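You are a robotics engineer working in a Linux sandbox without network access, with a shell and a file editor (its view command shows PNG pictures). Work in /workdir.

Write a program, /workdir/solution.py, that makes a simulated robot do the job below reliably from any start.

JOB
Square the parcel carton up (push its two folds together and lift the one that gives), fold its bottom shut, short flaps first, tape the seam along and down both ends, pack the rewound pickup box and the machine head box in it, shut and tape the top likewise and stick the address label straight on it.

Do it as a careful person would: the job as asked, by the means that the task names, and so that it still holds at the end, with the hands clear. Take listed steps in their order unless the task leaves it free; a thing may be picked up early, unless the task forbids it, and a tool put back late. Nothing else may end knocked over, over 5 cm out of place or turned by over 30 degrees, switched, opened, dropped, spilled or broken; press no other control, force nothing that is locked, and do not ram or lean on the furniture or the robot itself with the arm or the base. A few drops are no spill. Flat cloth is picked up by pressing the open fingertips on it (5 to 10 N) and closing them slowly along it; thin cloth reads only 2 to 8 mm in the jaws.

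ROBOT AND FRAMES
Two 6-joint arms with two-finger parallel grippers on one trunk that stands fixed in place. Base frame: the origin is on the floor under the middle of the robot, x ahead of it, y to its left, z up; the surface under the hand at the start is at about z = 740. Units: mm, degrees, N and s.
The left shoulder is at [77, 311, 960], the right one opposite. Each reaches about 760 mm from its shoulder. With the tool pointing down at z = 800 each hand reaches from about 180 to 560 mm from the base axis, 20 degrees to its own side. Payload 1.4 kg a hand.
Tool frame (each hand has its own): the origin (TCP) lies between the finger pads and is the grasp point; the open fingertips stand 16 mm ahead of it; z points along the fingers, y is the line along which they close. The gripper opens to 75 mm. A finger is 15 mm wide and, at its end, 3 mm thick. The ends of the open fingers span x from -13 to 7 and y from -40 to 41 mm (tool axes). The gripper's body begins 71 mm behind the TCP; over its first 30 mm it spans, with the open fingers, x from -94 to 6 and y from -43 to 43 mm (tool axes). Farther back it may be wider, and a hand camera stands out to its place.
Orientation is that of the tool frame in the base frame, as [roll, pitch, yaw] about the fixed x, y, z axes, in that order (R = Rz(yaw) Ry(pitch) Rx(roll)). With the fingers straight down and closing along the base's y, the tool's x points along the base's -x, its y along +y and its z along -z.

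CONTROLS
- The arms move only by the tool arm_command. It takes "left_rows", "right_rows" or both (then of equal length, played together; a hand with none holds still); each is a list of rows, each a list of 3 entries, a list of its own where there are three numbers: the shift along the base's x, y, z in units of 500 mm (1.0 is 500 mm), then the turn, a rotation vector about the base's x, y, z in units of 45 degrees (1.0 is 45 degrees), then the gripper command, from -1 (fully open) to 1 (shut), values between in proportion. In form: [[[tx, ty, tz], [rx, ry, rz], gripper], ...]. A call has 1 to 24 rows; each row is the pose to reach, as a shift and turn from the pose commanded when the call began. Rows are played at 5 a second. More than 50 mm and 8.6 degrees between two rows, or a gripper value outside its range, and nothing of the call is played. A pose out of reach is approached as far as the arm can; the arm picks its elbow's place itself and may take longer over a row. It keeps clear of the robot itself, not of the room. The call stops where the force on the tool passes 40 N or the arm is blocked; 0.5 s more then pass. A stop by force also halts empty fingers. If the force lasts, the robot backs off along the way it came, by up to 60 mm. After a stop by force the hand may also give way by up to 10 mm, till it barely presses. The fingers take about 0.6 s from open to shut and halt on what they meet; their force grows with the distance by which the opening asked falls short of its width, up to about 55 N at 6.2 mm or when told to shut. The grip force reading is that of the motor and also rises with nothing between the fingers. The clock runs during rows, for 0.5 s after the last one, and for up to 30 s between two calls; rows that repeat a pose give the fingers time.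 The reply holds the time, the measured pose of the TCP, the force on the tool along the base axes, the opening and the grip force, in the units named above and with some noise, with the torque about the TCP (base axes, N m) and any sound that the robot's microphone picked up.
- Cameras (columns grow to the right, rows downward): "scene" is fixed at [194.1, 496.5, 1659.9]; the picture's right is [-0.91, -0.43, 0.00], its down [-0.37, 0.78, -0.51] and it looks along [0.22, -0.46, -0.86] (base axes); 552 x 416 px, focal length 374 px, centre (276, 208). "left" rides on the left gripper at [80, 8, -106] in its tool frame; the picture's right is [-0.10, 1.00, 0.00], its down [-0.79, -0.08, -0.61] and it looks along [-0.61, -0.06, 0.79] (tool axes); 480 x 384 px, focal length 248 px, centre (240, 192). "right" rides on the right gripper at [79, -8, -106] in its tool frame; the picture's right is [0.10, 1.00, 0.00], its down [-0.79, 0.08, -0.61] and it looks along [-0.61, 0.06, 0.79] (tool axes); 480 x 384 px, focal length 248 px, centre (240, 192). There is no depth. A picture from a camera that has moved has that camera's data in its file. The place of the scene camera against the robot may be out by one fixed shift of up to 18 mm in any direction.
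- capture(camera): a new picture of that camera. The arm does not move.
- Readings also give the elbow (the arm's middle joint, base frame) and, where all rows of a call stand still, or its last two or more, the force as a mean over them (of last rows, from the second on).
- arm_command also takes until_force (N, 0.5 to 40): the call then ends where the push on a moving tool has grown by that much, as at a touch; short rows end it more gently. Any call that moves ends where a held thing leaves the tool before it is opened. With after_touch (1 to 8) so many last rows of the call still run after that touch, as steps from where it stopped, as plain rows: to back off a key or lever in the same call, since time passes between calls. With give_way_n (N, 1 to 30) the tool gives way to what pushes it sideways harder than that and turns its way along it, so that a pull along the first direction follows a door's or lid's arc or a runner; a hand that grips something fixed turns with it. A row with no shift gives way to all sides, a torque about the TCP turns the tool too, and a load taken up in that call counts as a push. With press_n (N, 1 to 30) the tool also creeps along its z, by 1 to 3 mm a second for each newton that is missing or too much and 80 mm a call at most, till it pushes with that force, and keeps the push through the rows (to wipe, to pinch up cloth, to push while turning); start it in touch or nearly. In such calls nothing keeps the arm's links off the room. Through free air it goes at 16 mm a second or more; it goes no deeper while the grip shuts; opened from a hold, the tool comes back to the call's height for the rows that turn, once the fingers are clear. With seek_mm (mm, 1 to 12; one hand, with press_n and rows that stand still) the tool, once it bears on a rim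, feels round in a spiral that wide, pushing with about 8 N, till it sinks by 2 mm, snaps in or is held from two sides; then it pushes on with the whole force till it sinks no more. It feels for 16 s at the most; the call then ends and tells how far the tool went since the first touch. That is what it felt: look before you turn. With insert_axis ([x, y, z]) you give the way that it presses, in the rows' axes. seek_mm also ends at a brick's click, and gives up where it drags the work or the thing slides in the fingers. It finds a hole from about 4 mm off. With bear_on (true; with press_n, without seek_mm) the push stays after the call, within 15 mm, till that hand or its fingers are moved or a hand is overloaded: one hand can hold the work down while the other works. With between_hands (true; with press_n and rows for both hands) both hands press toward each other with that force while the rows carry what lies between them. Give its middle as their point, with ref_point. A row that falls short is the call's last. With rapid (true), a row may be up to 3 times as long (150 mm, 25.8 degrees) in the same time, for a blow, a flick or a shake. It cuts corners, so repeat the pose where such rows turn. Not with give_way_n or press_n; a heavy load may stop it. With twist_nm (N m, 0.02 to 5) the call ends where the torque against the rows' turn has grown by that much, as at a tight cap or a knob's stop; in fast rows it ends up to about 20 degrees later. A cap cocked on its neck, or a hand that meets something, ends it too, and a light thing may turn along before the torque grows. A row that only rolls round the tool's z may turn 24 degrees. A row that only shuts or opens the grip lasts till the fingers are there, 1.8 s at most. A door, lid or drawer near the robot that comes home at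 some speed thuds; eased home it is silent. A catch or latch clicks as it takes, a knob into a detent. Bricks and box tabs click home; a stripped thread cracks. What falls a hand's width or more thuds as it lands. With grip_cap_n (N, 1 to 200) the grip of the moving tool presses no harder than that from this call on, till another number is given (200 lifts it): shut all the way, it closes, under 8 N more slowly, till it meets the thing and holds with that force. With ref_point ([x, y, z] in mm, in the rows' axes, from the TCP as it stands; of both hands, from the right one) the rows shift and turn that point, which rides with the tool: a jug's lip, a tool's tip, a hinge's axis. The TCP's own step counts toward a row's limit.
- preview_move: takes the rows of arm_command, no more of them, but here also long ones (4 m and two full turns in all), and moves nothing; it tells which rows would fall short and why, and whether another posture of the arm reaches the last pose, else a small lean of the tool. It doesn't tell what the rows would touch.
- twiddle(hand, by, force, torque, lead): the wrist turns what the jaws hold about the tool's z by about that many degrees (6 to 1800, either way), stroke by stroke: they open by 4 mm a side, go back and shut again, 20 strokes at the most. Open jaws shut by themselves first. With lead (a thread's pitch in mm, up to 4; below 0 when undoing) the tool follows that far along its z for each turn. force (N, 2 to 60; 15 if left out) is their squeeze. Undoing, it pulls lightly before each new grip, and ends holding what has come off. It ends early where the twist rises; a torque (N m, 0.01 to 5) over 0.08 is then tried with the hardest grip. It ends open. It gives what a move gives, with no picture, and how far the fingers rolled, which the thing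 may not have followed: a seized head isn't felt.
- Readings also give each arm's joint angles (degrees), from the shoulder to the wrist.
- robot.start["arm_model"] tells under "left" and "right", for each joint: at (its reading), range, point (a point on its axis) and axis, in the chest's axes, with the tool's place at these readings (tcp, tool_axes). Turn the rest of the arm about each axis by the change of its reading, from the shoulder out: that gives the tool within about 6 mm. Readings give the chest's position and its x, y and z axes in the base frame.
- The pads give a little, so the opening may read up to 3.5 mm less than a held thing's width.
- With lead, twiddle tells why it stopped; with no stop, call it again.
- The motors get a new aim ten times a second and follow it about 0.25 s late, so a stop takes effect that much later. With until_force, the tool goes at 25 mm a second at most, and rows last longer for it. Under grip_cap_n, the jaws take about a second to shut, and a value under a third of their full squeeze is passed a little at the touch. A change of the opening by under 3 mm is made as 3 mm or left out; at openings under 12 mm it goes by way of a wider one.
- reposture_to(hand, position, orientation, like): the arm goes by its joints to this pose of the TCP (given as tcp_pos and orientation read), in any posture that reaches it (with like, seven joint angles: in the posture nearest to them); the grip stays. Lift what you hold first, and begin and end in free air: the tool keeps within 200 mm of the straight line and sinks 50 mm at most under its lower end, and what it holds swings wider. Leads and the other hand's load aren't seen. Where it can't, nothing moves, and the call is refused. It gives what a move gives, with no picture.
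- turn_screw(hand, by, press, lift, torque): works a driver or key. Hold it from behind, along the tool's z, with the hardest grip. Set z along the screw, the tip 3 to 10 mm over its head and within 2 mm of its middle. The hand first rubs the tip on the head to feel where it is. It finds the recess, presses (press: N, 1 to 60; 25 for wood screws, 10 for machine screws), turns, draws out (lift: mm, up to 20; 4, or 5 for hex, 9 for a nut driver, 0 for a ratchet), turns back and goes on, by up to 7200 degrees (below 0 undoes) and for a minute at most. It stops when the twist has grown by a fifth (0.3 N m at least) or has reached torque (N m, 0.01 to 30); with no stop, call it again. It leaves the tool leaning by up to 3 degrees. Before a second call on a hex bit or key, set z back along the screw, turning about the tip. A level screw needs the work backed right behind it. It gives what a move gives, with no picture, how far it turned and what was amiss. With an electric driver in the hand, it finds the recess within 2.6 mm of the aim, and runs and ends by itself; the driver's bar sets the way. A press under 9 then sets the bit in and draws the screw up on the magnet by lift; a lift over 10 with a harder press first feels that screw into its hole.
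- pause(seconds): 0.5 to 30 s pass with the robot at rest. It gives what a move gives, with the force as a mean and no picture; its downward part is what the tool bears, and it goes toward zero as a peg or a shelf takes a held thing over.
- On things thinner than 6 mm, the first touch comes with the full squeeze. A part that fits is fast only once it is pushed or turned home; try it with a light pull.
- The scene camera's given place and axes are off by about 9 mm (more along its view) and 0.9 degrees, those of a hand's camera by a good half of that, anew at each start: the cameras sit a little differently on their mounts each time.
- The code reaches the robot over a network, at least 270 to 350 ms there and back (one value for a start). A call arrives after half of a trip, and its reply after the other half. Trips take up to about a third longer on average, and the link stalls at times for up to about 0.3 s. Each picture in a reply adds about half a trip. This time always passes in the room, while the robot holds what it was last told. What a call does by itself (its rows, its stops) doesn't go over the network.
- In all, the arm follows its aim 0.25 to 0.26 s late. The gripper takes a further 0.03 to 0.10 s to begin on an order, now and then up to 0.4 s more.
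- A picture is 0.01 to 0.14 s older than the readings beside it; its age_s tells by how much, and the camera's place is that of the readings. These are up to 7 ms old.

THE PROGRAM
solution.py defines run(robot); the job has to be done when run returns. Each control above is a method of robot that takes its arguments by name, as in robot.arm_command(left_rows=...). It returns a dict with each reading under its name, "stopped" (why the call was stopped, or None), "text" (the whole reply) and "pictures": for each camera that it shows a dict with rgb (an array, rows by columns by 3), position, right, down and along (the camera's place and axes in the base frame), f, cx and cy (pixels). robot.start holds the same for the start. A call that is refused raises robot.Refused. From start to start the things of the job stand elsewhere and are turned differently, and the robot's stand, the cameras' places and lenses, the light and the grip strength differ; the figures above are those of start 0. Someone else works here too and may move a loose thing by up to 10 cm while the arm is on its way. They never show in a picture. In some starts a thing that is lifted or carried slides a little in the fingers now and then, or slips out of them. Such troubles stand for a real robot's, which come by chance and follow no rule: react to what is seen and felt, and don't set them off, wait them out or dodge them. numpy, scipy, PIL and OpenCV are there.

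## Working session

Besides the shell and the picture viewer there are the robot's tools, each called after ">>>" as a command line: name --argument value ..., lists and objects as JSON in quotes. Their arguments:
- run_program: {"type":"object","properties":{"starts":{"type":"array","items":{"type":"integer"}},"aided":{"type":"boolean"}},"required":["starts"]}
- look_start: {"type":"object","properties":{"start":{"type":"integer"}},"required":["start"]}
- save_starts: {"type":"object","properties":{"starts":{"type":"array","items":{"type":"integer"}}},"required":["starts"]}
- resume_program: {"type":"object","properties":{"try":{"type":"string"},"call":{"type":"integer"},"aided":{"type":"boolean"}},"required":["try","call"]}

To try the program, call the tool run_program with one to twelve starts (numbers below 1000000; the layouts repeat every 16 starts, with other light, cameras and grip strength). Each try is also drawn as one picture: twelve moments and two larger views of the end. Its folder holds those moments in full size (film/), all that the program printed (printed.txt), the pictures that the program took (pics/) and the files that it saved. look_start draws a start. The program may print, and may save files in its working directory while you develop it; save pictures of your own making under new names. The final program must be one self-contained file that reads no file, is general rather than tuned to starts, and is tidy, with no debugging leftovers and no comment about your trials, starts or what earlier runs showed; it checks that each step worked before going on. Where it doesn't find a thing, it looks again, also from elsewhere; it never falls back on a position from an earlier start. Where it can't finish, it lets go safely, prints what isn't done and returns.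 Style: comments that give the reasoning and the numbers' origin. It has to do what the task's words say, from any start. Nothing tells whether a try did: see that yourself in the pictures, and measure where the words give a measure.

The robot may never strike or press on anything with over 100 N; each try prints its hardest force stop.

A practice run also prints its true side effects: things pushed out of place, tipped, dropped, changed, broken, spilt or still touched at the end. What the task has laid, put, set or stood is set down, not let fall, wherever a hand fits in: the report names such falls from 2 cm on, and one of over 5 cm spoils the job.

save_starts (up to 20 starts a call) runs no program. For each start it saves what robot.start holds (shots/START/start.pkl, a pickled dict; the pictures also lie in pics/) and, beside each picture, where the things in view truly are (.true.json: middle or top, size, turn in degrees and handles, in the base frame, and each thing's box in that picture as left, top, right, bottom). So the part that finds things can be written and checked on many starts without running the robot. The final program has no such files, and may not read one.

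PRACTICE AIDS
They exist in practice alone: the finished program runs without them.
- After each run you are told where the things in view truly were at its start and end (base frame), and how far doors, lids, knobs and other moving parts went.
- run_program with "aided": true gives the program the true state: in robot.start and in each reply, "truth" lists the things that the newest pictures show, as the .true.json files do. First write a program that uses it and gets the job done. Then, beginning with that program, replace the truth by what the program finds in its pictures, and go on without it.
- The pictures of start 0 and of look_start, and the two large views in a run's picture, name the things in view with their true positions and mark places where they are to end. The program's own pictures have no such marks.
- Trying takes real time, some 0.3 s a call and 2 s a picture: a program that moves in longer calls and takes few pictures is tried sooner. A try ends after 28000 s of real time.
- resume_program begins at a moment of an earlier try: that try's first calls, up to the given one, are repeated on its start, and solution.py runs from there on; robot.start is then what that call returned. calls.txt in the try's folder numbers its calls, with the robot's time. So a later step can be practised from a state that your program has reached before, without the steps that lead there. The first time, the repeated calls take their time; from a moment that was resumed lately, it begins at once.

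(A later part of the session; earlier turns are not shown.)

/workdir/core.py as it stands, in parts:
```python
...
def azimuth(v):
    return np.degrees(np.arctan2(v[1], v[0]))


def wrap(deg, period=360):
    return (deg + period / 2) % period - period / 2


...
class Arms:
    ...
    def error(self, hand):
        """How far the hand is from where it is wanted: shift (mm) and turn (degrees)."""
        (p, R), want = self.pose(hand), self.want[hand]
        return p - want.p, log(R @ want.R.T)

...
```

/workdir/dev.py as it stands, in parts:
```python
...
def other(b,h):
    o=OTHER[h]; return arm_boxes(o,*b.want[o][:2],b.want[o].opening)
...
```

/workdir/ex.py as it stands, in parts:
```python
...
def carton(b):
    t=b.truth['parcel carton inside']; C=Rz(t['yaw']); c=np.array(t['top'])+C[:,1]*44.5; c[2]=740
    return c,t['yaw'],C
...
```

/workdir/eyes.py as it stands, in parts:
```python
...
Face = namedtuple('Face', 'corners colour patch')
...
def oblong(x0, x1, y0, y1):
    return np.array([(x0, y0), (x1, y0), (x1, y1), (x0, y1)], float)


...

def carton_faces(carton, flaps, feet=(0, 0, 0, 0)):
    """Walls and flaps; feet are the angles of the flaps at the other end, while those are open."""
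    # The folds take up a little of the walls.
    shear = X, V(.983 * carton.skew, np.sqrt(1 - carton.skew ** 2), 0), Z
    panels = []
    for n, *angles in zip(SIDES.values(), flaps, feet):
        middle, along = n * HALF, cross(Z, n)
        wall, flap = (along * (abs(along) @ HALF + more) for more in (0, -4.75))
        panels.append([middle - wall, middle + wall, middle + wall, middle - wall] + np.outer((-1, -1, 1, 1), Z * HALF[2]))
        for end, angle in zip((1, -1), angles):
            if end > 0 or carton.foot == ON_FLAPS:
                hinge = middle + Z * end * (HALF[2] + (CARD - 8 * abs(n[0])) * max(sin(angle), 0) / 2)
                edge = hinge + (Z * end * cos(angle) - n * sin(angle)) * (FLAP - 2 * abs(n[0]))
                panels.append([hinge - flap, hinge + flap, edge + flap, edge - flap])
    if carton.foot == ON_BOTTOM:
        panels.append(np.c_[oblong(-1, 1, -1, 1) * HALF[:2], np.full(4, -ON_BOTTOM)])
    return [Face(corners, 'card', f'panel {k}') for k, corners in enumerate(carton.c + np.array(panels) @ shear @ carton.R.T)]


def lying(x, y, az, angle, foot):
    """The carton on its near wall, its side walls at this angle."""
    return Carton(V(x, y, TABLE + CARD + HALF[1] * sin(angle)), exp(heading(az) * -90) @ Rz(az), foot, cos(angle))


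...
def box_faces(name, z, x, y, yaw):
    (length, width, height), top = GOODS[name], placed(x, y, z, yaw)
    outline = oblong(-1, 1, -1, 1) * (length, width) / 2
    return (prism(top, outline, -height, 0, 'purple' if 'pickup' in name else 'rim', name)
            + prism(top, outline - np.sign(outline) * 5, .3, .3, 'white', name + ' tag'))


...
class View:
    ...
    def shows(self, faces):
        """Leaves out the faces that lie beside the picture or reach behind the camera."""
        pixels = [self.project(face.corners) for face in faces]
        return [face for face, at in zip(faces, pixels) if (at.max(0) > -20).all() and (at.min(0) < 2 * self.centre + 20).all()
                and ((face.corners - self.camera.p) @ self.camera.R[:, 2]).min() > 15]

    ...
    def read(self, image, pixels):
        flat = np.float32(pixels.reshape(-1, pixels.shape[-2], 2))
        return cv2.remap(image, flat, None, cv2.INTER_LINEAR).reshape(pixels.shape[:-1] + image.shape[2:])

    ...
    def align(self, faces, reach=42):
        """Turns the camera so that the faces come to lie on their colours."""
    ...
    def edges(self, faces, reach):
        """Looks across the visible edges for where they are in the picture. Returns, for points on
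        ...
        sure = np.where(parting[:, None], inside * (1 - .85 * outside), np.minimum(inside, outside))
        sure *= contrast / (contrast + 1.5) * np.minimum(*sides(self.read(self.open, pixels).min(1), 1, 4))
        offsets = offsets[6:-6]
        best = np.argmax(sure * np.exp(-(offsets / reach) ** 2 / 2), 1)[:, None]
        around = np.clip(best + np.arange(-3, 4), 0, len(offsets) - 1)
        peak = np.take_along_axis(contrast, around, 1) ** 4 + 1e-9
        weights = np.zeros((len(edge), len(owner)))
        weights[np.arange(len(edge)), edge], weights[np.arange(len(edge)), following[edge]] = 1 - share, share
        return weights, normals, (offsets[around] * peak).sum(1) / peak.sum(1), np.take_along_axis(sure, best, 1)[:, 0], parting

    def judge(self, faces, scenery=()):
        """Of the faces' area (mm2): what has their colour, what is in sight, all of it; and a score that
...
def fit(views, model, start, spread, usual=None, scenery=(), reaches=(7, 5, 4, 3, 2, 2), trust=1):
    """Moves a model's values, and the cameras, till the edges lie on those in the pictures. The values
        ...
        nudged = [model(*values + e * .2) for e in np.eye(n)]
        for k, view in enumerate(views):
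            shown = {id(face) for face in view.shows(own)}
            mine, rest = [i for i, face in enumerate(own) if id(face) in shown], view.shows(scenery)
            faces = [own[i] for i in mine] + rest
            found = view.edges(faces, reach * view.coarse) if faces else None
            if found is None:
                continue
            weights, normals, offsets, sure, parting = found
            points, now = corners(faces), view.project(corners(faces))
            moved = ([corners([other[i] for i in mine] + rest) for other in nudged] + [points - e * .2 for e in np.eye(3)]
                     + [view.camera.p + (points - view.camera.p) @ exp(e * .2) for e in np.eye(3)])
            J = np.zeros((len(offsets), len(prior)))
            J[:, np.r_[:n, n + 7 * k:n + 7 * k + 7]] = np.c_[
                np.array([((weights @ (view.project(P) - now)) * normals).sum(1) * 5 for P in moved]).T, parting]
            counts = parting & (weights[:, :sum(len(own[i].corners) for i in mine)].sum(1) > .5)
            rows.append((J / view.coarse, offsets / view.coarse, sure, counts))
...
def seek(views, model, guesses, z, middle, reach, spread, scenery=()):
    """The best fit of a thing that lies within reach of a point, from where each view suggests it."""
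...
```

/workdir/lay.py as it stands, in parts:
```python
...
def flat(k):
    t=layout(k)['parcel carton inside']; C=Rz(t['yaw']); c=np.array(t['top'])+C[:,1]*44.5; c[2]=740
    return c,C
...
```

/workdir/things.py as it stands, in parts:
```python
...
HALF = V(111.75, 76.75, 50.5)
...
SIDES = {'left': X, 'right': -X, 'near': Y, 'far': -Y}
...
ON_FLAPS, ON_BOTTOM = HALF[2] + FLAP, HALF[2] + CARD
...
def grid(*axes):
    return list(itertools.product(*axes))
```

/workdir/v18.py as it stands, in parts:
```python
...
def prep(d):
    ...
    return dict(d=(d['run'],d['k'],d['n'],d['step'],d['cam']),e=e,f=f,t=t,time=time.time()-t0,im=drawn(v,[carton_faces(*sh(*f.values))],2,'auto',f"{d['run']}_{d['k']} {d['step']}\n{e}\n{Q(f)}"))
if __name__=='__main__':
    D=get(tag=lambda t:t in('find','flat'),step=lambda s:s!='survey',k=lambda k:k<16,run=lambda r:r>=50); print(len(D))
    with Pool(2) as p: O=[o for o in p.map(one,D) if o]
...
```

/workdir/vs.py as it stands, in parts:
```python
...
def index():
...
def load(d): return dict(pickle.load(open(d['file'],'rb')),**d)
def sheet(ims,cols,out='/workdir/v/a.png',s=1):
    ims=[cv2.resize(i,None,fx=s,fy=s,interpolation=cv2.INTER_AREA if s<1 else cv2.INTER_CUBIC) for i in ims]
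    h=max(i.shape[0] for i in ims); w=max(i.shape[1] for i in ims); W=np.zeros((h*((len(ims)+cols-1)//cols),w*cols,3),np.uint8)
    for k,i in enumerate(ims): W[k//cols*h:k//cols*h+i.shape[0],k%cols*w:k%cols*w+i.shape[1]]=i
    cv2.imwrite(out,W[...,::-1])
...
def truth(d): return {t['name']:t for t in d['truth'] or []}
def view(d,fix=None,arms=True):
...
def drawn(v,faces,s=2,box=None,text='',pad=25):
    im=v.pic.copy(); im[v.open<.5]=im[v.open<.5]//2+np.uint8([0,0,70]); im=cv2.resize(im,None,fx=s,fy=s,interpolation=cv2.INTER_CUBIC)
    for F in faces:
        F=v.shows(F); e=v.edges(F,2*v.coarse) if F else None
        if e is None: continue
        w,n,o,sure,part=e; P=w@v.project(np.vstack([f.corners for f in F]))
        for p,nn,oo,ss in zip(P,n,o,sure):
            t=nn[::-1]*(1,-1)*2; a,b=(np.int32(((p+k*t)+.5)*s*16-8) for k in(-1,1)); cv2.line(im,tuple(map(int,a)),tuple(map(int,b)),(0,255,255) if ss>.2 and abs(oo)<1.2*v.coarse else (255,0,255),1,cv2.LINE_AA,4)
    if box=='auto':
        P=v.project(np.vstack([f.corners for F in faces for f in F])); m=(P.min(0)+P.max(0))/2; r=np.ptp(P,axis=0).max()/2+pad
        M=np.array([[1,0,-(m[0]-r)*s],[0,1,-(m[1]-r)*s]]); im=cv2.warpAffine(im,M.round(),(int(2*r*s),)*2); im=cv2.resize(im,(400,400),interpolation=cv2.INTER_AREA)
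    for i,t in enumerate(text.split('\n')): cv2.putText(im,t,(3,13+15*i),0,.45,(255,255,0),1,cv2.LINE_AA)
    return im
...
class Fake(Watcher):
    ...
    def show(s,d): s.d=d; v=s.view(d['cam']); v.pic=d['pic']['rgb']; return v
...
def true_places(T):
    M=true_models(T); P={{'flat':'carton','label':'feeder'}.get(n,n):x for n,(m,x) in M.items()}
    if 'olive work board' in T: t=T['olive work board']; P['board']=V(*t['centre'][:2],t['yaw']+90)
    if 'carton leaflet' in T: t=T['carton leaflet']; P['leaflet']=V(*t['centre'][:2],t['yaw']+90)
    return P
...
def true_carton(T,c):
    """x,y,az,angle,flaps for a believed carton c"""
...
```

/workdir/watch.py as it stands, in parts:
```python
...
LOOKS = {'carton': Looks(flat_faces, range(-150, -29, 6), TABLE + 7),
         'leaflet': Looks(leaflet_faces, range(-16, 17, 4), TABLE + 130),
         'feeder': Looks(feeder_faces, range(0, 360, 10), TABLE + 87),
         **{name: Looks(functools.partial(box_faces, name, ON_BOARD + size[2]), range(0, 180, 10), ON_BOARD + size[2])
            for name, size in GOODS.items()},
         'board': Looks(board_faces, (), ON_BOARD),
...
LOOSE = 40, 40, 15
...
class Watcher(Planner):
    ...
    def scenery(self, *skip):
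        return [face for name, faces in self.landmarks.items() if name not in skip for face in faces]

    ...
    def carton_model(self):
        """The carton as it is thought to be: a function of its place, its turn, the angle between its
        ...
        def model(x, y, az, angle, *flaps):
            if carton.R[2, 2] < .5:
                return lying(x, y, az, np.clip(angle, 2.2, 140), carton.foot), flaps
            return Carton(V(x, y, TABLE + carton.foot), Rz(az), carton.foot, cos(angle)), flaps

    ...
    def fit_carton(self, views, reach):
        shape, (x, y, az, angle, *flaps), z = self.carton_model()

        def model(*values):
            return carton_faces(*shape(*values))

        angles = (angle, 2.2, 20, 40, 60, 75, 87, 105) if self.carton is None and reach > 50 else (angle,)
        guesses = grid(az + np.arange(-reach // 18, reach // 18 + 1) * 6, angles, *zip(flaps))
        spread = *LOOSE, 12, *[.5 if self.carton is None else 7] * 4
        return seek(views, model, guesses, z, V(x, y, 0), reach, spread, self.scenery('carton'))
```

View /workdir/v/a.png

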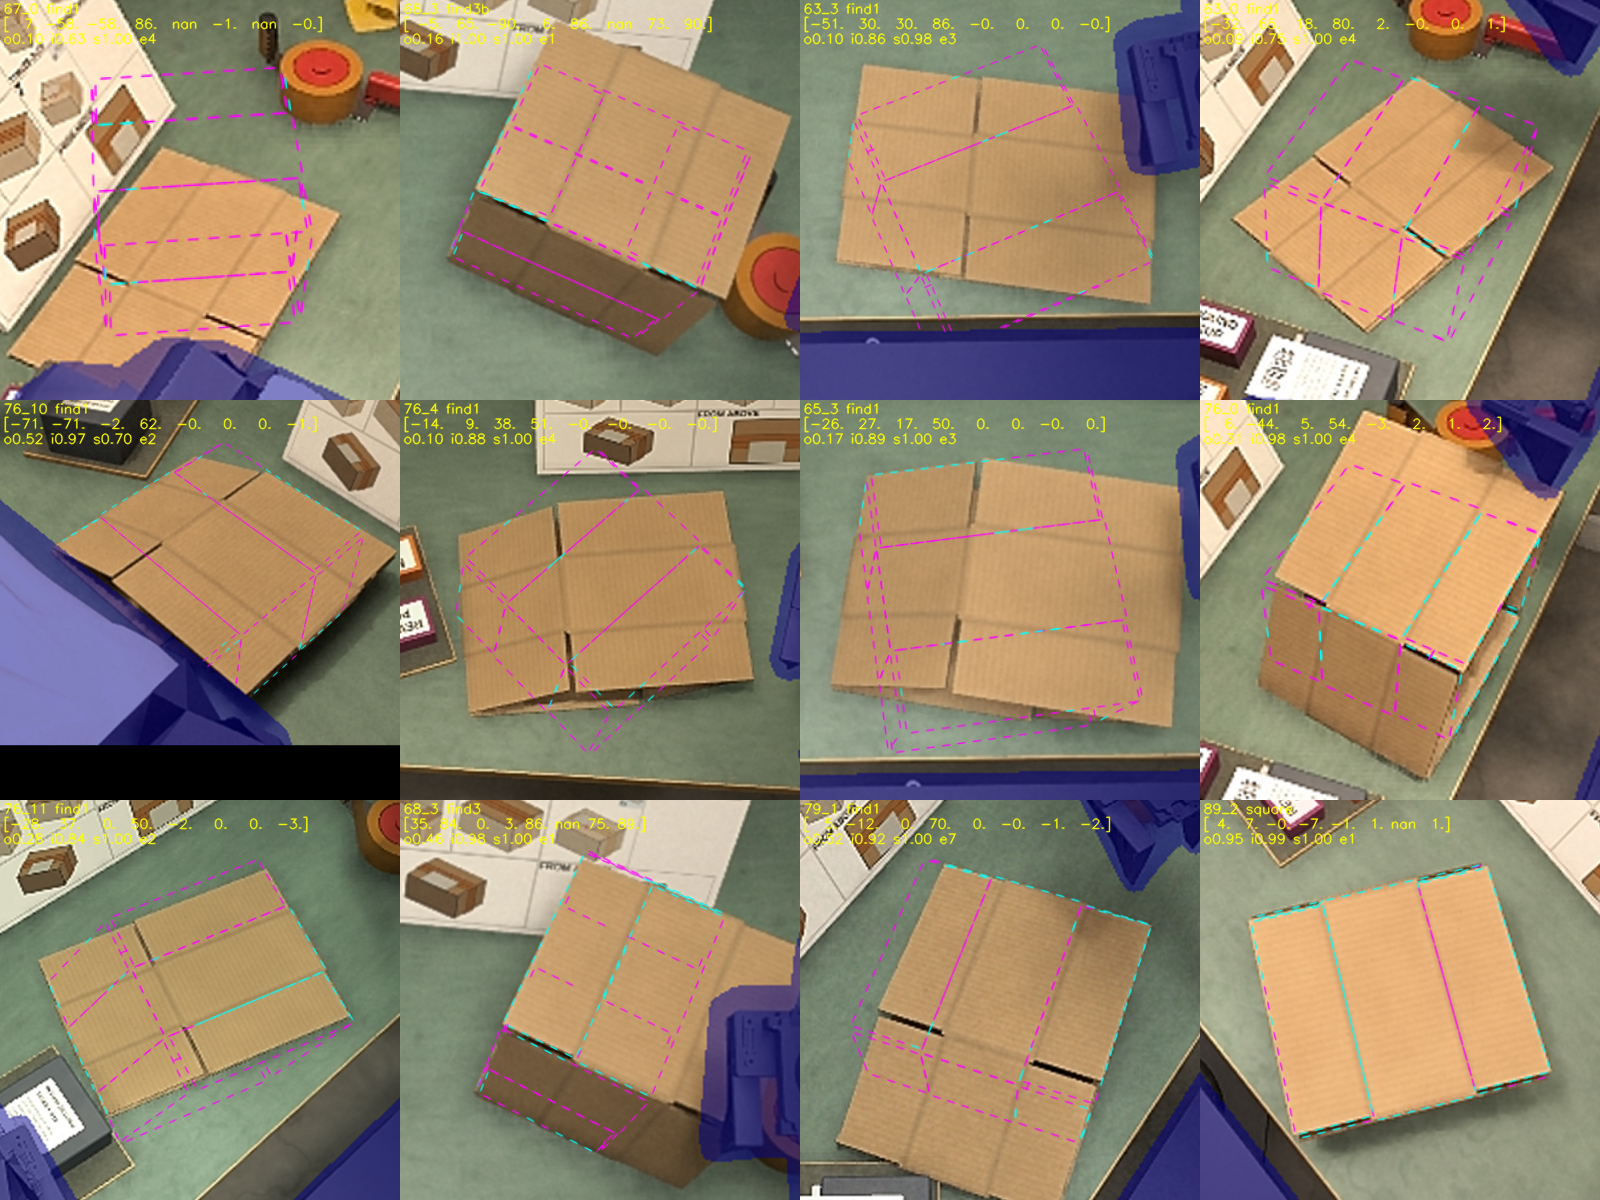

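```bash
cd /workdir; python - <<'E' 2>&1 | grep -v -i warn
from vs import *
O=[o for o in pickle.load(open('v/finds.pkl','rb')) if o['d'][3] in('findl1','findr1','placer1','findl2','findr2','find2','flare1')]
B=sorted(O,key=lambda o:-np.nanmax(abs(o['e'][4:])))[:12]
for o in B: print(o['d'],o['t'][4:],o['f'].values[4:].round(),o['f'].error[4:].round())
sheet([o['im'] for o in B],4)
O=[o for o in pickle.load(open('v/finds.pkl','rb')) if o['d'][3] not in('find1',)]
print(np.percentile([o['f'].outline for o in O],[1,5,10,50]),np.percentile([o['f'].inside for o in O],[1,5,10,50]),np.percentile([o['f'].seen for o in O],[1,5,10,50]))
E
```

```text
(76, 5, 178, 'findl1', 'scene') [-63.6  -1.3   0.4   4.7] [65. -1.  1.  6.] [7. 2. 1. 2.]
(80, 1, 162, 'findr1', 'scene') [29.3 27.8 -1.6 -7.4] [ 65.  74.  -1. -10.] [7. 2. 1. 1.]
(79, 8, 180, 'findr1', 'right') [64.6 23.9 -1.4  1.8] [66. 65. -1. -1.] [2. 7. 1. 1.]
(79, 8, 199, 'placer1', 'scene') [64.4 23.9 -1.4  1.8] [64. 65. -2. -1.] [1. 7. 1. 2.]
(80, 15, 159, 'findr1', 'scene') [29.4 27.9 -1.4 -2.4] [65. 67. -3. -7.] [7. 1. 1. 2.]
(80, 8, 175, 'placer1', 'scene') [28.3 28.3 -1.6 -1.6] [61. 65. -0. -5.] [3. 7. 1. 3.]
(80, 8, 157, 'findr1', 'right') [27.6 28.5 -1.4 -1.5] [59. 65. -2. -3.] [2. 6. 1. 2.]
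(81, 15, 158, 'findr1', 'scene') [31.1 30.3 -1.4 -2.4] [35. 66. -3. -1.] [2. 1. 1. 1.]
(80, 15, 141, 'findl1', 'scene') [29.6 -0.  -1.5 -2.2] [65. -1. -2. -3.] [7. 1. 1. 1.]
(80, 1, 144, 'findl1', 'scene') [29.5  0.  -1.5 -5.6] [65. -1. -0. -7.] [7. 2. 1. 1.]
(89, 1, 193, 'placer1', 'scene') [38.7 72.3  0.6 -5.5] [73. 72.  2. -8.] [4. 1. 1. 1.]
(81, 15, 141, 'findl1', 'scene') [31.2 -0.  -1.5 -2.3] [65. -2. -2. -2.] [7. 1. 1. 1.]
[0.45455882 0.65630357 0.72888953 0.90654206] [0.81370125 0.91873368 0.94361389 0.983156  ] [0.76013196 0.77891708 0.87642448 1.        ]
```

View /workdir/v/a.png

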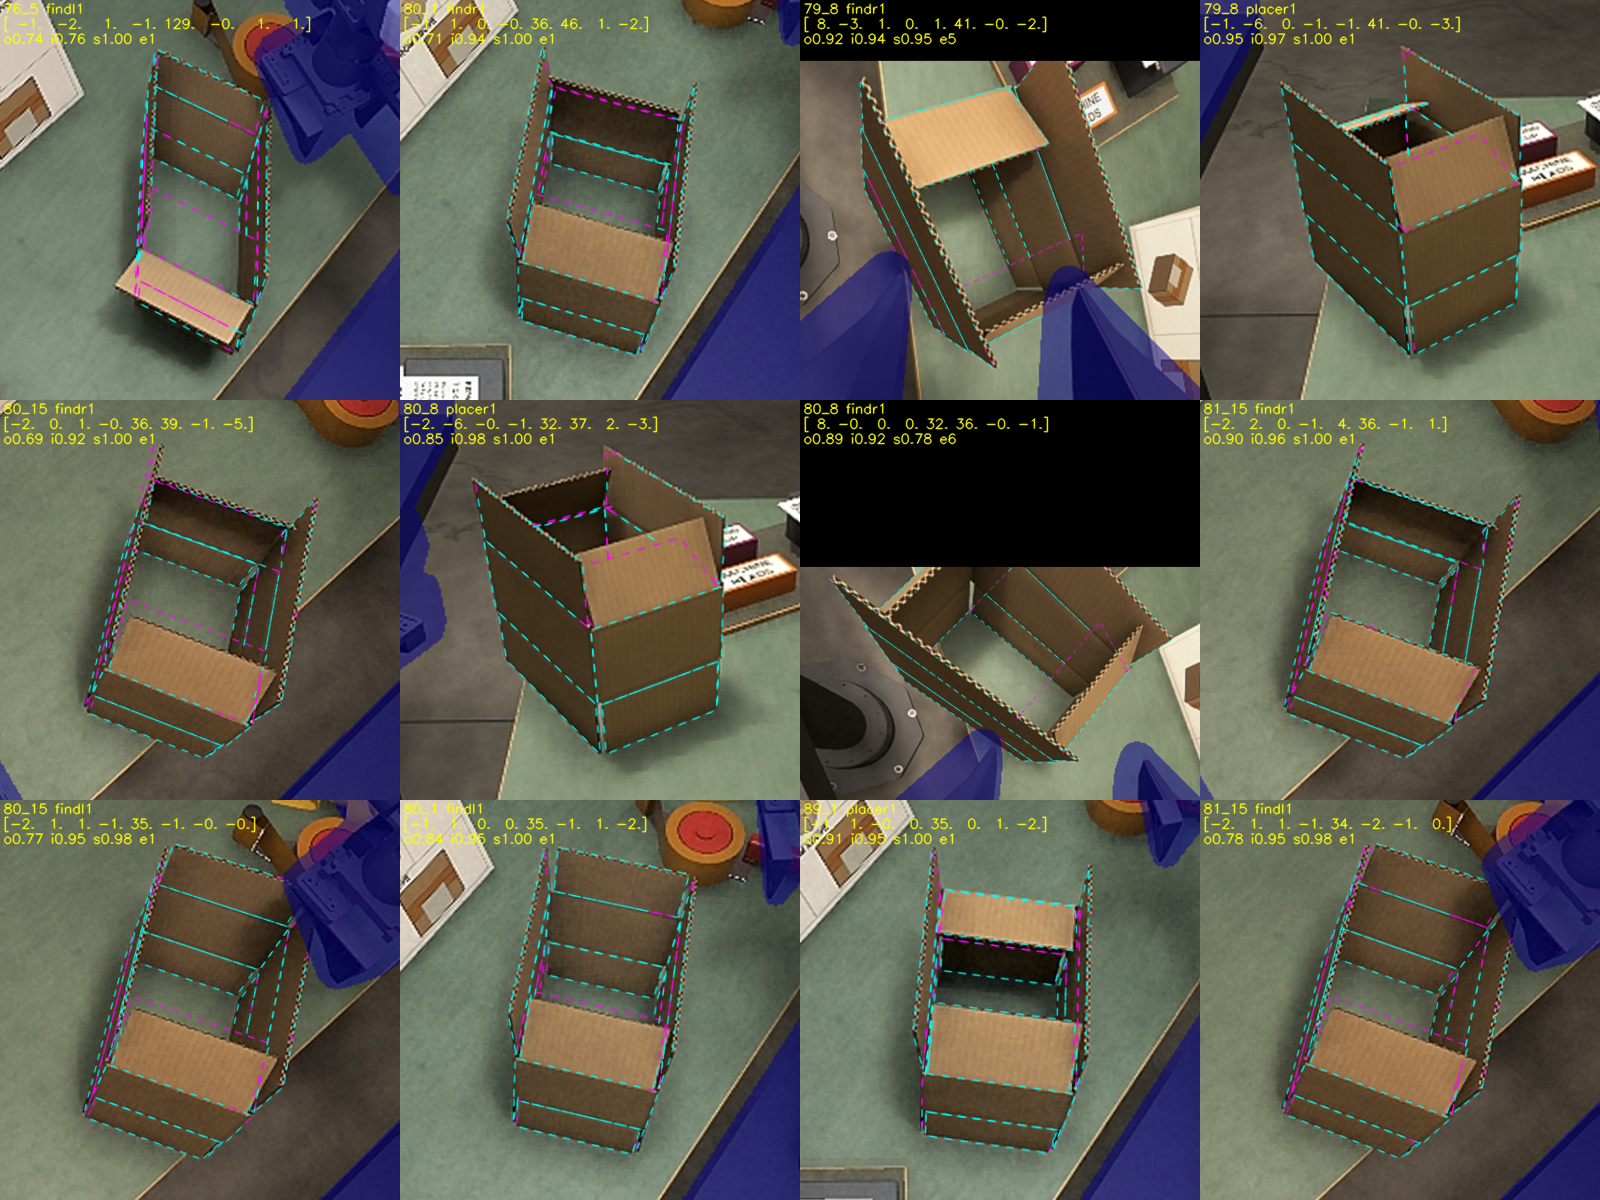

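```bash
cd /workdir; python - <<'E'
s=open('watch.py').read()
s=s.replace('''        return seek(views, model, guesses, z, V(x, y, 0), reach, spread, self.scenery('carton'))
''','''        scenery = self.scenery('carton')
        found = seek(views, model, guesses, z, V(x, y, 0), reach, spread, scenery)
        if self.carton is None or self.carton.R[2, 2] < .5 or reach < 50:
            return found

        # A flap may stand far from where it was bent to.
        def score(values):
            return sum(view.judge(model(*values), scenery)[3] for view in views) / len(views)

        values = found.values
        for k in range(4, 8):
            tried = [np.where(np.arange(8) == k, angle, values) for angle in range(-48, 113 if k < 6 else 89, 8)]
            values = max([values, *tried], key=lambda other: score(other) + 250 * (other is values))
        return found if values is found.values else fit(views, model, values, spread, None, scenery, (5, 4, 3, 2, 2))
''')
open('watch.py','w').write(s)
E
export OMP_NUM_THREADS=1; time python v18.py 2>&1 | grep -v -i warn | grep -v "find1\|square\|near"; python - <<'E' 2>&1 | grep -v -i warn
from vs import *
O=[o for o in pickle.load(open('v/finds.pkl','rb')) if o['d'][3] in('findl1','findr1','placer1','findl2','findr2','find2','flare1','find3','find3b','tape1') and o['d'][0]!=68]
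B=sorted(O,key=lambda o:-np.nanmax(abs(o['e'][4:])))[:8]
for o in B: print(o['d'],o['t'][4:],o['f'].values[4:].round(),o['f'].error[4:].round())
sheet([o['im'] for o in B],4)
E
```

```text
261
209 0.5084902110852694
find2 22 med [-2.  0.  0. -0.  1. -1. -0. -1.] mad [2. 2. 0. 0. 1. 1. 1. 1.] max [  4.   7.   1.   1.   3. 113.   3.   3.]
find3 5 med [-2. -0.  0. -0. -4. -4. -0. -0.] mad [3. 3. 0. 0. 4. 4. 0. 1.] max [ 35.  84.   0.   3. 111.   4.  65.  89.]
find3b 5 med [-3. -1. -0.  0. -4. -4. -0. -0.] mad [3. 1. 0. 0. 4. 4. 1. 1.] max [ 5. 65. 90.  6. 40.  4. 73.  3.]
find5 2 med [ 1.  1.  0. -0.  1. -0. -3. 11.] mad [ 1.  1.  0.  0.  1.  0.  3. 11.] max [ 2.  2.  0.  0.  1.  1.  4. 20.]
find6 1 med [-1. -1. -0.  0.  1. -0.  2.  0.] mad [1. 1. 0. 0. 1. 0. 2. 0.] max [1. 1. 0. 0. 1. 0. 2. 0.]
findl1 22 med [-2.  0.  0. -0.  1. -1.  0. -1.] mad [2. 1. 0. 0. 3. 2. 1. 2.] max [  8.   7.   1.   1.  63. 113.   2.   3.]
findl2 1 med [ 0. -2. -0. -0.  3. -2.  0. -2.] mad [0. 2. 0. 0. 3. 2. 0. 2.] max [0. 2. 0. 0. 3. 2. 0. 2.]
findr1 21 med [-2.  0.  0. -0.  1.  2.  0. -1.] mad [2. 1. 0. 0. 2. 2. 1. 2.] max [10.  7.  1.  1. 32. 29.  3.  3.]
findr2 1 med [ 1. -1. -0.  0.  3.  0. 87. -1.] mad [ 1.  1.  0.  0.  3.  0. 87.  1.] max [ 1.  1.  0.  0.  3.  0. 87.  1.]
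flare1 17 med [-1.  0.  0. -0.  0. -1. -0. -2.] mad [2. 1. 0. 0. 1. 1. 1. 2.] max [ 6.  5.  1.  1.  2. 88.  2.  3.]
place1 1 med [-3.  3. -1.  1.  1. -3.  1.  2.] mad [3. 3. 1. 1. 1. 3. 1. 2.] max [3. 3. 1. 1. 1. 3. 1. 2.]
placer1 12 med [-2. -2.  0. -1. -0.  1.  1. -2.] mad [2. 2. 0. 1. 3. 3. 1. 2.] max [ 4.  7.  1.  1. 59.  8.  2.  6.]
tape1 2 med [-2.  1. -0. -0. -4. -4. -2.  0.] mad [2. 1. 0. 0. 4. 4. 2. 0.] max [2. 2. 0. 0. 4. 4. 3. 1.]
(79, 10, 150, 'findl1', 'scene') [65.6 -0.  -1.1 -3.1] [ 64. 113.  -1.  -6.] [1. 3. 1. 1.]
(79, 10, 106, 'find2', 'scene') [ 0.  -0.   0.1  2.3] [ -1. 113.  -0.   1.] [1. 4. 1. 1.]
(89, 10, 113, 'find2', 'scene') [ 0.  -0.   0.1  2.3] [ -1. 111.  -1.   2.] [1. 4. 1. 1.]
(80, 8, 116, 'flare1', 'scene') [ 1.2  0.1  0.6 -1.2] [ 3. 88. -0. -3.] [3. 7. 1. 2.]
(75, 3, 479, 'findr2', 'right') [63.8 62.7  0.1 -0.7] [67. 63. 87. -2.] [2. 2. 6. 1.]
(89, 8, 190, 'flare1', 'scene') [ 0.4  0.1  0.2 -1.4] [ 1. 63. -1. -2.] [2. 2. 1. 1.]
(69, 3, 118, 'findl1', 'scene') [33.8 -0.  -1.5  2.3] [97. -2. -1.  2.] [2. 1. 1. 1.]
(89, 8, 249, 'placer1', 'scene') [40.3 34.  -1.6 -1.4] [99. 28. -0. -7.] [2. 3. 1. 2.]
real	0m56.922s
user	1m48.053s
sys	0m0.397s
```

```bash
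cd /workdir; cat > v19.py <<'E'
from v18 import *
A=np.arange(-48,113,4)
def one(d):
    d=load(d); w,t=prep(d)
    if t is None or w.carton.R[2,2]<.5 or np.isnan(t).any(): return []
    v=w.show(d); sh=w.carton_model()[0]; m=lambda *x:carton_faces(*sh(*x)); sc=w.scenery('carton')
    if d['cam']!='scene': v.align(m(*t)+sc)
    f=fit([v],m,t,(*LOOSE,12,3,3,3,3),None,sc); out=[]
    for k in 4,5,6,7:
        J=[];E=[]
        for a in A:
            x=f.values.copy(); x[k]=a; F=m(*x); J.append(v.judge(F,sc)[3]); W,_,o,s,p=v.edges(v.shows(F),2*v.coarse)
            idx=[i for i,g in enumerate(v.shows(F)) if g.patch==f'panel {(k-4)*(3 if w.carton.foot==ON_FLAPS else 2)+1}']
            own=W[:,4*idx[0]:4*idx[0]+4].sum(1)>.5 if idx else np.zeros(len(o),bool); hinge=W[:,4*idx[0]:4*idx[0]+2].sum(1)>.999 if idx else own
            q=s*np.exp(-(o/v.coarse)**2/4); sel=own&~hinge; E.append((q[sel].sum(),sel.sum(),q.sum(),len(q)))
        out.append(dict(d=(d['run'],d['k'],d['n'],d['cam']),k=k,t=t[k],b=w.flaps[list(SIDES)[k-4]],J=np.array(J),E=np.array(E),px=(np.linalg.norm(w.carton.c-v.camera.p)/v.f)))
    return out
if __name__=='__main__':
    D=get(tag='find',step=lambda s:s in('findl1','findr1','placer1','findl2','findr2','find2','flare1','find6','place1'),k=lambda k:k<16,run=lambda r:r>=69)
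    with Pool(2) as p: O=sum(p.map(one,D),[])
    pickle.dump(O,open('v/scan.pkl','wb'))
E
export OMP_NUM_THREADS=1; time python v19.py; cat > v20.py <<'E'
import pickle,numpy as np,itertools
O=pickle.load(open('v/scan.pkl','rb')); A=np.arange(-48,113,4); print(len(O),sum(abs(o['t']-o['b'])>14 for o in O),sum(o['d'][3]!='scene' for o in O))
R=[]
for wj,we,wa,base,pen in itertools.product((0,.5,1,2),(0,1),(0,1),(.15,.25,.35,.45),(0,1,2,3,5)):
    bad=[]
    for o in O:
        E=o['E']; S=wj*o['J']/1000+(we*(E[:,0]-base*E[:,1])+wa*(E[:,2]-base*E[:,3]))*o['px']/2-pen*np.minimum(abs(A-o['b'])/25,1); S[A>(100 if o['k']<6 else 90)]=-1e9
        e=A[S.argmax()]-o['t']
        if abs(e)>14: bad.append((o['d'][:2],o['k'],round(o['t']),o['b'],int(A[S.argmax()])))
    R.append((len(bad),wj,we,wa,base,pen,bad))
R.sort(key=lambda r:r[0])
for r in R[:10]: print(r[:6])
print(R[0][6])
E
python v20.py
```

```text
376 38 44
(2, 0, 1, 1, 0.25, 0)
(2, 0.5, 1, 1, 0.35, 1)
(3, 0, 1, 1, 0.15, 1)
(3, 0, 1, 1, 0.25, 1)
(3, 0, 1, 1, 0.35, 2)
(3, 0, 1, 1, 0.35, 3)
(3, 0.5, 1, 1, 0.25, 0)
(3, 1, 1, 1, 0.25, 0)
(3, 1, 1, 1, 0.35, 0)
(3, 1, 1, 1, 0.35, 1)
[((76, 5), 4, -64, 65, -24), ((81, 15), 5, 30, 65, 52)]
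real	0m52.754s
user	1m37.065s
sys	0m0.420s
```

```bash
cd /workdir; python - <<'E'
s=open('eyes.py').read()
s=s.replace('''    panels = []
    for n, *angles in zip(SIDES.values(), flaps, feet):''','''    panels = {}
    for (side, n), *angles in zip(SIDES.items(), flaps, feet):''')
s=s.replace("        panels.append([middle - wall, middle + wall, middle + wall, middle - wall] + np.outer((-1, -1, 1, 1), Z * HALF[2]))","        panels[side + ' wall'] = middle + np.outer((-1, 1, 1, -1), wall) + np.outer((-1, -1, 1, 1), Z * HALF[2])")
s=s.replace("                panels.append([hinge - flap, hinge + flap, edge + flap, edge - flap])","                panels[side + ' foot' * (end < 0)] = np.array([hinge - flap, hinge + flap, edge + flap, edge - flap])")
s=s.replace("        panels.append(np.c_[oblong(-1, 1, -1, 1) * HALF[:2], np.full(4, -ON_BOTTOM)])","        panels['bottom'] = np.c_[oblong(-1, 1, -1, 1) * HALF[:2], np.full(4, -ON_BOTTOM)]")
s=s.replace("    return [Face(corners, 'card', f'panel {k}') for k, corners in enumerate(carton.c + np.array(panels) @ shear @ carton.R.T)]","    axes = shear @ carton.R.T\n    return [Face(carton.c + corners @ axes, 'card', name) for name, corners in panels.items()]")
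s=s.replace("def carton_faces(carton, flaps, feet=(0, 0, 0, 0)):\n    \"\"\"Walls and flaps; feet are the angles of the flaps at the other end, while those are open.\"\"\"","def carton_faces(carton, flaps):")
s=s.replace("for (side, n), *angles in zip(SIDES.items(), flaps, feet):","for (side, n), bent in zip(SIDES.items(), flaps):").replace("for end, angle in zip((1, -1), angles):","for end, angle in (1, bent), (-1, 0):")
s=s.replace("""them: their weights on the corners, normals, offsets, sureness, and whether colours part there.\"\"\"""","""them: weights on the corners, normals, offsets, sureness, whether colours part there, and patches.\"\"\"""")
s=s.replace("        return weights, normals, (offsets[around] * peak).sum(1) / peak.sum(1), np.take_along_axis(sure, best, 1)[:, 0], parting\n",'''        offsets = (offsets[around] * peak).sum(1) / peak.sum(1)
        return weights, normals, offsets, np.take_along_axis(sure, best, 1)[:, 0], parting, patches[inner]

    def evidence(self, faces, patch):
        """How much of the faces' edges shows, less what should show; those of one patch count twice."""
        faces = self.shows(faces)
        found = faces and self.edges(faces, 2 * self.coarse)
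        if not found:
            return 0
        _, _, offsets, sure, _, patches = found
        return (sure * np.exp(-(offsets / self.coarse / 2) ** 2) - .28) @ (1 + (patches == patch)) / self.coarse
''')
s=s.replace("weights, normals, offsets, sure, parting = found","weights, normals, offsets, sure, parting, _ = found")
open('eyes.py','w').write(s)
s=open('watch.py').read()
a=s.index("        # A flap may stand far"); 
s=s[:a]+'''        # A flap may stand far from where it was bent to.
        values = found.values
        for k, side in enumerate(SIDES, 4):
            tried = [values] + [np.where(np.arange(8) == k, angle, values) for angle in range(-72, 93, 4)]
            values = max(tried, key=lambda other: sum(view.evidence(model(*other), side) for view in views)
                         - min(abs(other[k] - flaps[k - 4]) / 25, 1))
        return fit(views, model, values, spread, None, scenery, (4, 3, 2, 2))
'''
open('watch.py','w').write(s)
v=open('vs.py').read().replace("w,n,o,sure,part=e","w,n,o,sure,part,_=e"); open('vs.py','w').write(v)
E
sed -i 's/run=lambda r:r>=50/run=lambda r:r>=69/' v18.py; export OMP_NUM_THREADS=1; time python v18.py 2>&1 | grep -v -i warn | grep -v "find1\|near"; python - <<'E' 2>&1 | grep -v -i warn
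from vs import *
O=[o for o in pickle.load(open('v/finds.pkl','rb')) if o['d'][3] in('findl1','findr1','placer1','findl2','findr2','find2','flare1','find3','find3b','tape1') and o['d'][0]!=68]
B=sorted(O,key=lambda o:-np.nanmax(abs(o['e'][4:])))[:6]
for o in B: print(o['d'],o['t'][4:],o['f'].values[4:].round(),o['f'].error[4:].round())
E
```

```text
252
200 0.5599943268299102
find2 21 med [-2.  1.  0. -0.  1. -1. -0. -1.] mad [2. 2. 0. 0. 1. 1. 1. 1.] max [4. 7. 1. 1. 5. 5. 3. 2.]
find3 4 med [ -3.  -1.   0.  -0. -50.  -2. -10.  -7.] mad [ 3.  2.  0.  0. 51.  2. 10.  7.] max [  4.   8.   0.   0. 103. 104.  26.  14.]
find3b 4 med [ -3.  -1.  -0.   0. -23.  -2. -11.  -8.] mad [ 3.  1.  0.  0. 23.  2. 11.  8.] max [  4.   6.   0.   1.  61. 124.  21.  28.]
find5 2 med [ 1.  1.  0. -0.  1. -0. -4. 11.] mad [ 1.  1.  0.  0.  1.  0.  4. 11.] max [ 2.  2.  1.  1.  2.  1.  4. 20.]
find6 1 med [-1. -1. -0.  0.  1. -0.  2.  0.] mad [1. 1. 0. 0. 1. 0. 2. 0.] max [1. 1. 0. 0. 1. 0. 2. 0.]
findl1 22 med [-2.  0. -0. -0.  1. -1.  1. -0.] mad [2. 1. 0. 0. 3. 1. 1. 2.] max [ 8.  7.  1.  1. 30.  3.  3.  8.]
findl2 1 med [-0. -2. -0. -0.  4. -3.  0. -3.] mad [0. 2. 0. 0. 4. 3. 0. 3.] max [0. 2. 0. 0. 4. 3. 0. 3.]
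findr1 21 med [-1.  1.  0. -0.  1.  1.  0. -1.] mad [2. 1. 0. 0. 2. 1. 1. 2.] max [ 9.  7.  1.  1. 36. 36.  4.  5.]
findr2 1 med [ 3. -1. -0.  0.  2.  1. -1. -1.] mad [3. 1. 0. 0. 2. 1. 1. 1.] max [3. 1. 0. 0. 2. 1. 1. 1.]
flare1 17 med [-2.  0.  0. -0.  1. -1. -0. -1.] mad [2. 1. 0. 0. 1. 1. 1. 2.] max [5. 5. 1. 1. 7. 3. 2. 3.]
place1 1 med [-3.  3. -0.  1.  1. -3.  1.  3.] mad [3. 3. 0. 1. 1. 3. 1. 3.] max [3. 3. 0. 1. 1. 3. 1. 3.]
placer1 12 med [-2. -1. -0. -0. -0.  0.  1. -2.] mad [2. 2. 0. 0. 1. 1. 1. 2.] max [ 4.  7.  1.  1. 31.  8.  3.  6.]
square 72 med [-1.  1. -0.  1.  0.  0. -0. -0.] mad [1. 1. 0. 1. 0. 0. 0. 0.] max [6. 8. 1. 7. 1. 1. 1. 1.]
tape1 2 med [  -2.    2.   -0.    0. -104.   -2.   -0.   -0.] mad [  2.   2.   0.   0. 104.   2.   2.   2.] max [  2.   2.   1.   0. 104.   2.   2.   2.]
(89, 10, 345, 'find3b', 'scene') [89.9 89.9 89.9 90.2] [ 45. -34.  86.  86.] [1. 1. 5. 4.]
(86, 15, 382, 'tape1', 'scene') [89.9 90.  90.3 90.2] [-14.  88.  92.  92.] [1. 7. 7. 7.]
(86, 15, 321, 'tape1', 'scene') [90.  90.  90.3 90.3] [-14.  88.  88.  88.] [1. 7. 7. 7.]
(89, 10, 334, 'find3', 'scene') [90.  89.9 90.  90.3] [ 92. -14.  64.  76.] [2. 1. 3. 4.]
(83, 15, 303, 'find3', 'scene') [89.9 89.9 90.2 90.2] [-13.  88.  82.  82.] [1. 7. 5. 5.]
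(73, 3, 273, 'find3', 'scene') [89.7 89.7 89.4 89.9] [-9. 88. 79. 84.] [1. 7. 5. 7.]
real	0m59.837s
user	1m53.678s
sys	0m0.428s
```

```bash
cd /workdir; python - <<'E'
s=open('watch.py').read()
s=s.replace("spread = *LOOSE, 12, *[.5 if self.carton is None else 7] * 4","open_ = self.carton is not None and self.carton.R[2, 2] > .5 and self.flaps['far'] < 80\n        spread = *LOOSE, 12 if self.carton is None else 3, *[7 if open_ else 1] * 4")
s=s.replace("if self.carton is None or self.carton.R[2, 2] < .5 or reach < 50:","if not open_ or reach < 50:")
s+='''
    def fit_thing(self, name, views, reach):
        """Looks for a thing round where it is thought to be. Returns the fit and how far off that is."""
        if name == 'carton':
            found, before = self.fit_carton(views, reach), self.carton_model()[1]
        else:
            pose = self.gun if name == 'gun' else self.label if name == 'feeder' else self.goods[name]
            (model, turns, z), before = LOOKS[name], V(*pose.p[:2], azimuth(pose.R[:, 0]))
            if name in GOODS:
                model, z = functools.partial(box_faces, name, pose.p[2]), pose.p[2]
            turns = before[2] + (V(-8, 0, 8) if reach < 50 else np.arange(-1, 1, 2 / len(turns)) * len(turns) * 5)
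            found = seek(views, model, grid(turns), z, before, reach, LOOSE, self.scenery(name))
        return found, np.linalg.norm((found.values - before)[:3] * (1, 1, 2))
'''
open('watch.py','w').write(s)
E
cat > v21.py <<'E'
from v18 import *
def one(ds):
    ds=[load(d) for d in ds]; d=ds[0]; name=d['tag'][8:].replace('label','feeder'); S=d['state']
    try: w,t=prep(d)
    except Exception: return None
    T={}
    for x in ds: T.update(truth(x))
    if name=='carton':
        c=w.carton or lying(0,0,azimuth(-w.flat.R[:,0]),2,ON_FLAPS); t=true_carton(T,c)
        if t is None: return None
        if d['step'][:4]=='tape': w.flaps=dict.fromkeys(SIDES,90)
        p=w.carton.c if w.carton else w.flat.p+w.flat.R[:,0]*75
    else:
        t=true_places(T).get(name)
        if t is None: return None
        w.gun=S['gun']; w.goods=S['goods']; w.label=S['label']; p=V(*t[:2],780)
    V_=[w.show(x) for x in ds if x['cam']=='scene' or np.linalg.norm(x['pose'][x['cam']][0]-p)<300]; H=[x['cam'] for x in ds if x['cam']!='scene' and np.linalg.norm(x['pose'][x['cam']][0]-p)<300]
    f,far=w.fit_thing(name,V_,30); e=(f.values[:3]-t[:3]); e[2]=wrap(e[2],180)
    F=carton_faces(*w.carton_model()[0](*f.values)) if name=='carton' else box_faces(name,w.goods[name].p[2],*f.values) if name in GOODS else LOOKS[name].model(*f.values)
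    out=[]
    for h,v in zip(H,V_[1:]):
        P=d['pose'][h][0]; dl=v.fix[:3]+(exp(v.fix[3:])-np.eye(3))@(P-v.told.p); g=fit([v],lambda z:F,[0],[1],scenery=w.scenery(name),reaches=(2,))
        out.append(dict(d=(d['run'],d['k'],d['n'],d['step'],h,name),e=e,f=f,g=g,far=far,dl=dl,tool=dl@d['pose'][h][1],rot=v.fix[3:],im=drawn(v,[F],1,None,f"{d['run']}_{d['k']} {d['step']} {h}\ne{e} d{dl} r{v.fix[3:]}\n{Q(f)} | {Q(g)}")))
    return out
if __name__=='__main__':
    G={}
    for d in get(tag=lambda t:t[:7]=='confirm',k=lambda k:k<16,run=lambda r:r>=73): G.setdefault((d['run'],d['k'],d['n']-('scene','left','right').index(d['cam'])),[]).append(d)
    G=[g for g in G.values() if len(g)==3]; print(len(G))
    with Pool(2) as p: O=sum([o for o in p.map(one,G) if o],[])
    pickle.dump(O,open('v/conf.pkl','wb'))
    for st in sorted({o['d'][3:5] for o in O}):
        S=[o for o in O if o['d'][3:5]==st]; E=np.array([o['e'] for o in S]); D=np.array([o['dl'] for o in S])
        print(*st,len(S),'sure',sum(sure(o['f']) for o in S),'emax',abs(E).max(0),'delta',D.mean(0),D.std(0),'tool',np.mean([o['tool'] for o in S],0),'own o %.2f/%.2f'%(np.median([o['g'].outline for o in S]),min([o['g'].outline for o in S])))
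    B={o['d'][3:5]:o for o in O}; sheet([o['im'] for o in B.values()][:20],5,s=.8)
E
export OMP_NUM_THREADS=1; time python v21.py 2>&1 | grep -v -i warn
```

```text
286
  return _methods._mean(a, axis=axis, dtype=dtype,
  ret = um.true_divide(
flare1 left 18 sure 16 emax [3. 5. 1.] delta [-0. -1. -3.] [6. 5. 7.] tool [ 2. -0.  3.] own o 0.86/0.79
flare1 right 9 sure 7 emax [3. 5. 1.] delta [-1.  4.  3.] [2. 4. 2.] tool [ 1.  3. -3.] own o 0.87/0.58
gun3 right 1 sure 1 emax [2. 0. 0.] delta [ 1. -5. -2.] [0. 0. 0.] tool [ 2. -5.  1.] own o 0.72/0.72
label left 1 sure 1 emax [0. 1. 1.] delta [ 5. -5. -4.] [0. 0. 0.] tool [6. 1. 5.] own o 0.76/0.76
left1 right 12 sure 11 emax [3. 5. 1.] delta [-1. -4.  3.] [4. 5. 3.] tool [-2. -3. -4.] own o 0.90/0.77
pack1 left 2 sure 2 emax [2. 1. 1.] delta [-8. -1.  0.] [1. 1. 2.] tool [ 8. -1. -1.] own o 0.94/0.89
pack1 right 1 sure 1 emax [2. 0. 1.] delta [-0.  1. -5.] [0. 0. 0.] tool [-1.  1.  5.] own o 0.81/0.81
pack2 left 2 sure 2 emax [0. 1. 0.] delta [-8. -2.  2.] [1. 2. 2.] tool [ 8. -2. -3.] own o 0.94/0.89
pack2 right 1 sure 1 emax [0. 1. 0.] delta [-2.  2. -4.] [0. 0. 0.] tool [2. 1. 5.] own o 0.85/0.85
place1 right 1 sure 1 emax [3. 2. 0.] delta [3. 2. 2.] [0. 0. 0.] tool [-0.  3. -2.] own o 0.85/0.85
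placer1 right 12 sure 12 emax [4. 9. 3.] delta [-2. -1.  2.] [4. 4. 3.] tool [-1. -1. -2.] own o 0.81/0.71
right1 right 19 sure 19 emax [4. 7. 3.] delta [-2. -0.  2.] [4. 4. 4.] tool [-0.  2. -3.] own o 0.94/0.77
right2 right 1 sure 1 emax [1. 1. 0.] delta [ 0.  4. -5.] [0. 0. 0.] tool [-5. -2.  4.] own o 0.97/0.97
roll left 4 sure 4 emax [3. 3. 1.] delta [-4. -1. -4.] [6. 4. 6.] tool [6. 3. 2.] own o 0.84/0.51
roll right 4 sure 4 emax [3. 3. 1.] delta [-2. -1.  0.] [2. 3. 4.] tool [ 2.  1. -1.] own o 0.78/0.67
shut1 left 24 sure 20 emax [nan nan nan] delta [nan nan nan] [nan nan nan] tool [nan nan nan] own o 0.77/0.00
shut1 right 10 sure 6 emax [nan nan nan] delta [nan nan nan] [nan nan nan] tool [nan nan nan] own o 0.93/0.00
shut2 left 1 sure 1 emax [3. 1. 0.] delta [  0.   1. -13.] [0. 0. 0.] tool [12.  1.  3.] own o 0.90/0.90
shut2 right 1 sure 1 emax [3. 1. 0.] delta [-3.  6.  0.] [0. 0. 0.] tool [-5. -4. -3.] own o 0.95/0.95
square left 52 sure 52 emax [3. 3. 1.] delta [-0.  7. -6.] [4. 6. 5.] tool [0. 8. 3.] own o 0.91/0.65
square right 73 sure 72 emax [nan nan nan] delta [nan nan nan] [nan nan nan] tool [nan nan nan] own o 0.91/0.00
stand1 right 19 sure 19 emax [5. 8. 1.] delta [-5. -2.  3.] [5. 5. 4.] tool [ 2. -0. -4.] own o 0.73/0.54
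take1 right 6 sure 3 emax [57. 16.  5.] delta [ 0. -3.  2.] [5. 5. 1.] tool [-1.  2. -3.] own o 0.49/0.46
tape1 left 9 sure 9 emax [3. 7. 1.] delta [-0.  2. -0.] [6. 7. 4.] tool [ 2.  1. -1.] own o 0.81/0.66
tape1 right 4 sure 4 emax [2. 1. 0.] delta [-0. -6.  2.] [2. 2. 1.] tool [-4.  4. -3.] own o 0.49/0.48
tape2 right 1 sure 1 emax [1. 1. 1.] delta [-5. -3.  2.] [0. 0. 0.] tool [-4. -0. -3.] own o 0.65/0.65
turn gun right 43 sure 40 emax [ 6. 15.  4.] delta [-2. -0.  3.] [3. 6. 3.] tool [ 1. -0. -4.] own o 0.81/0.72
real	2m2.429s
user	3m59.642s
sys	0m1.334s
```

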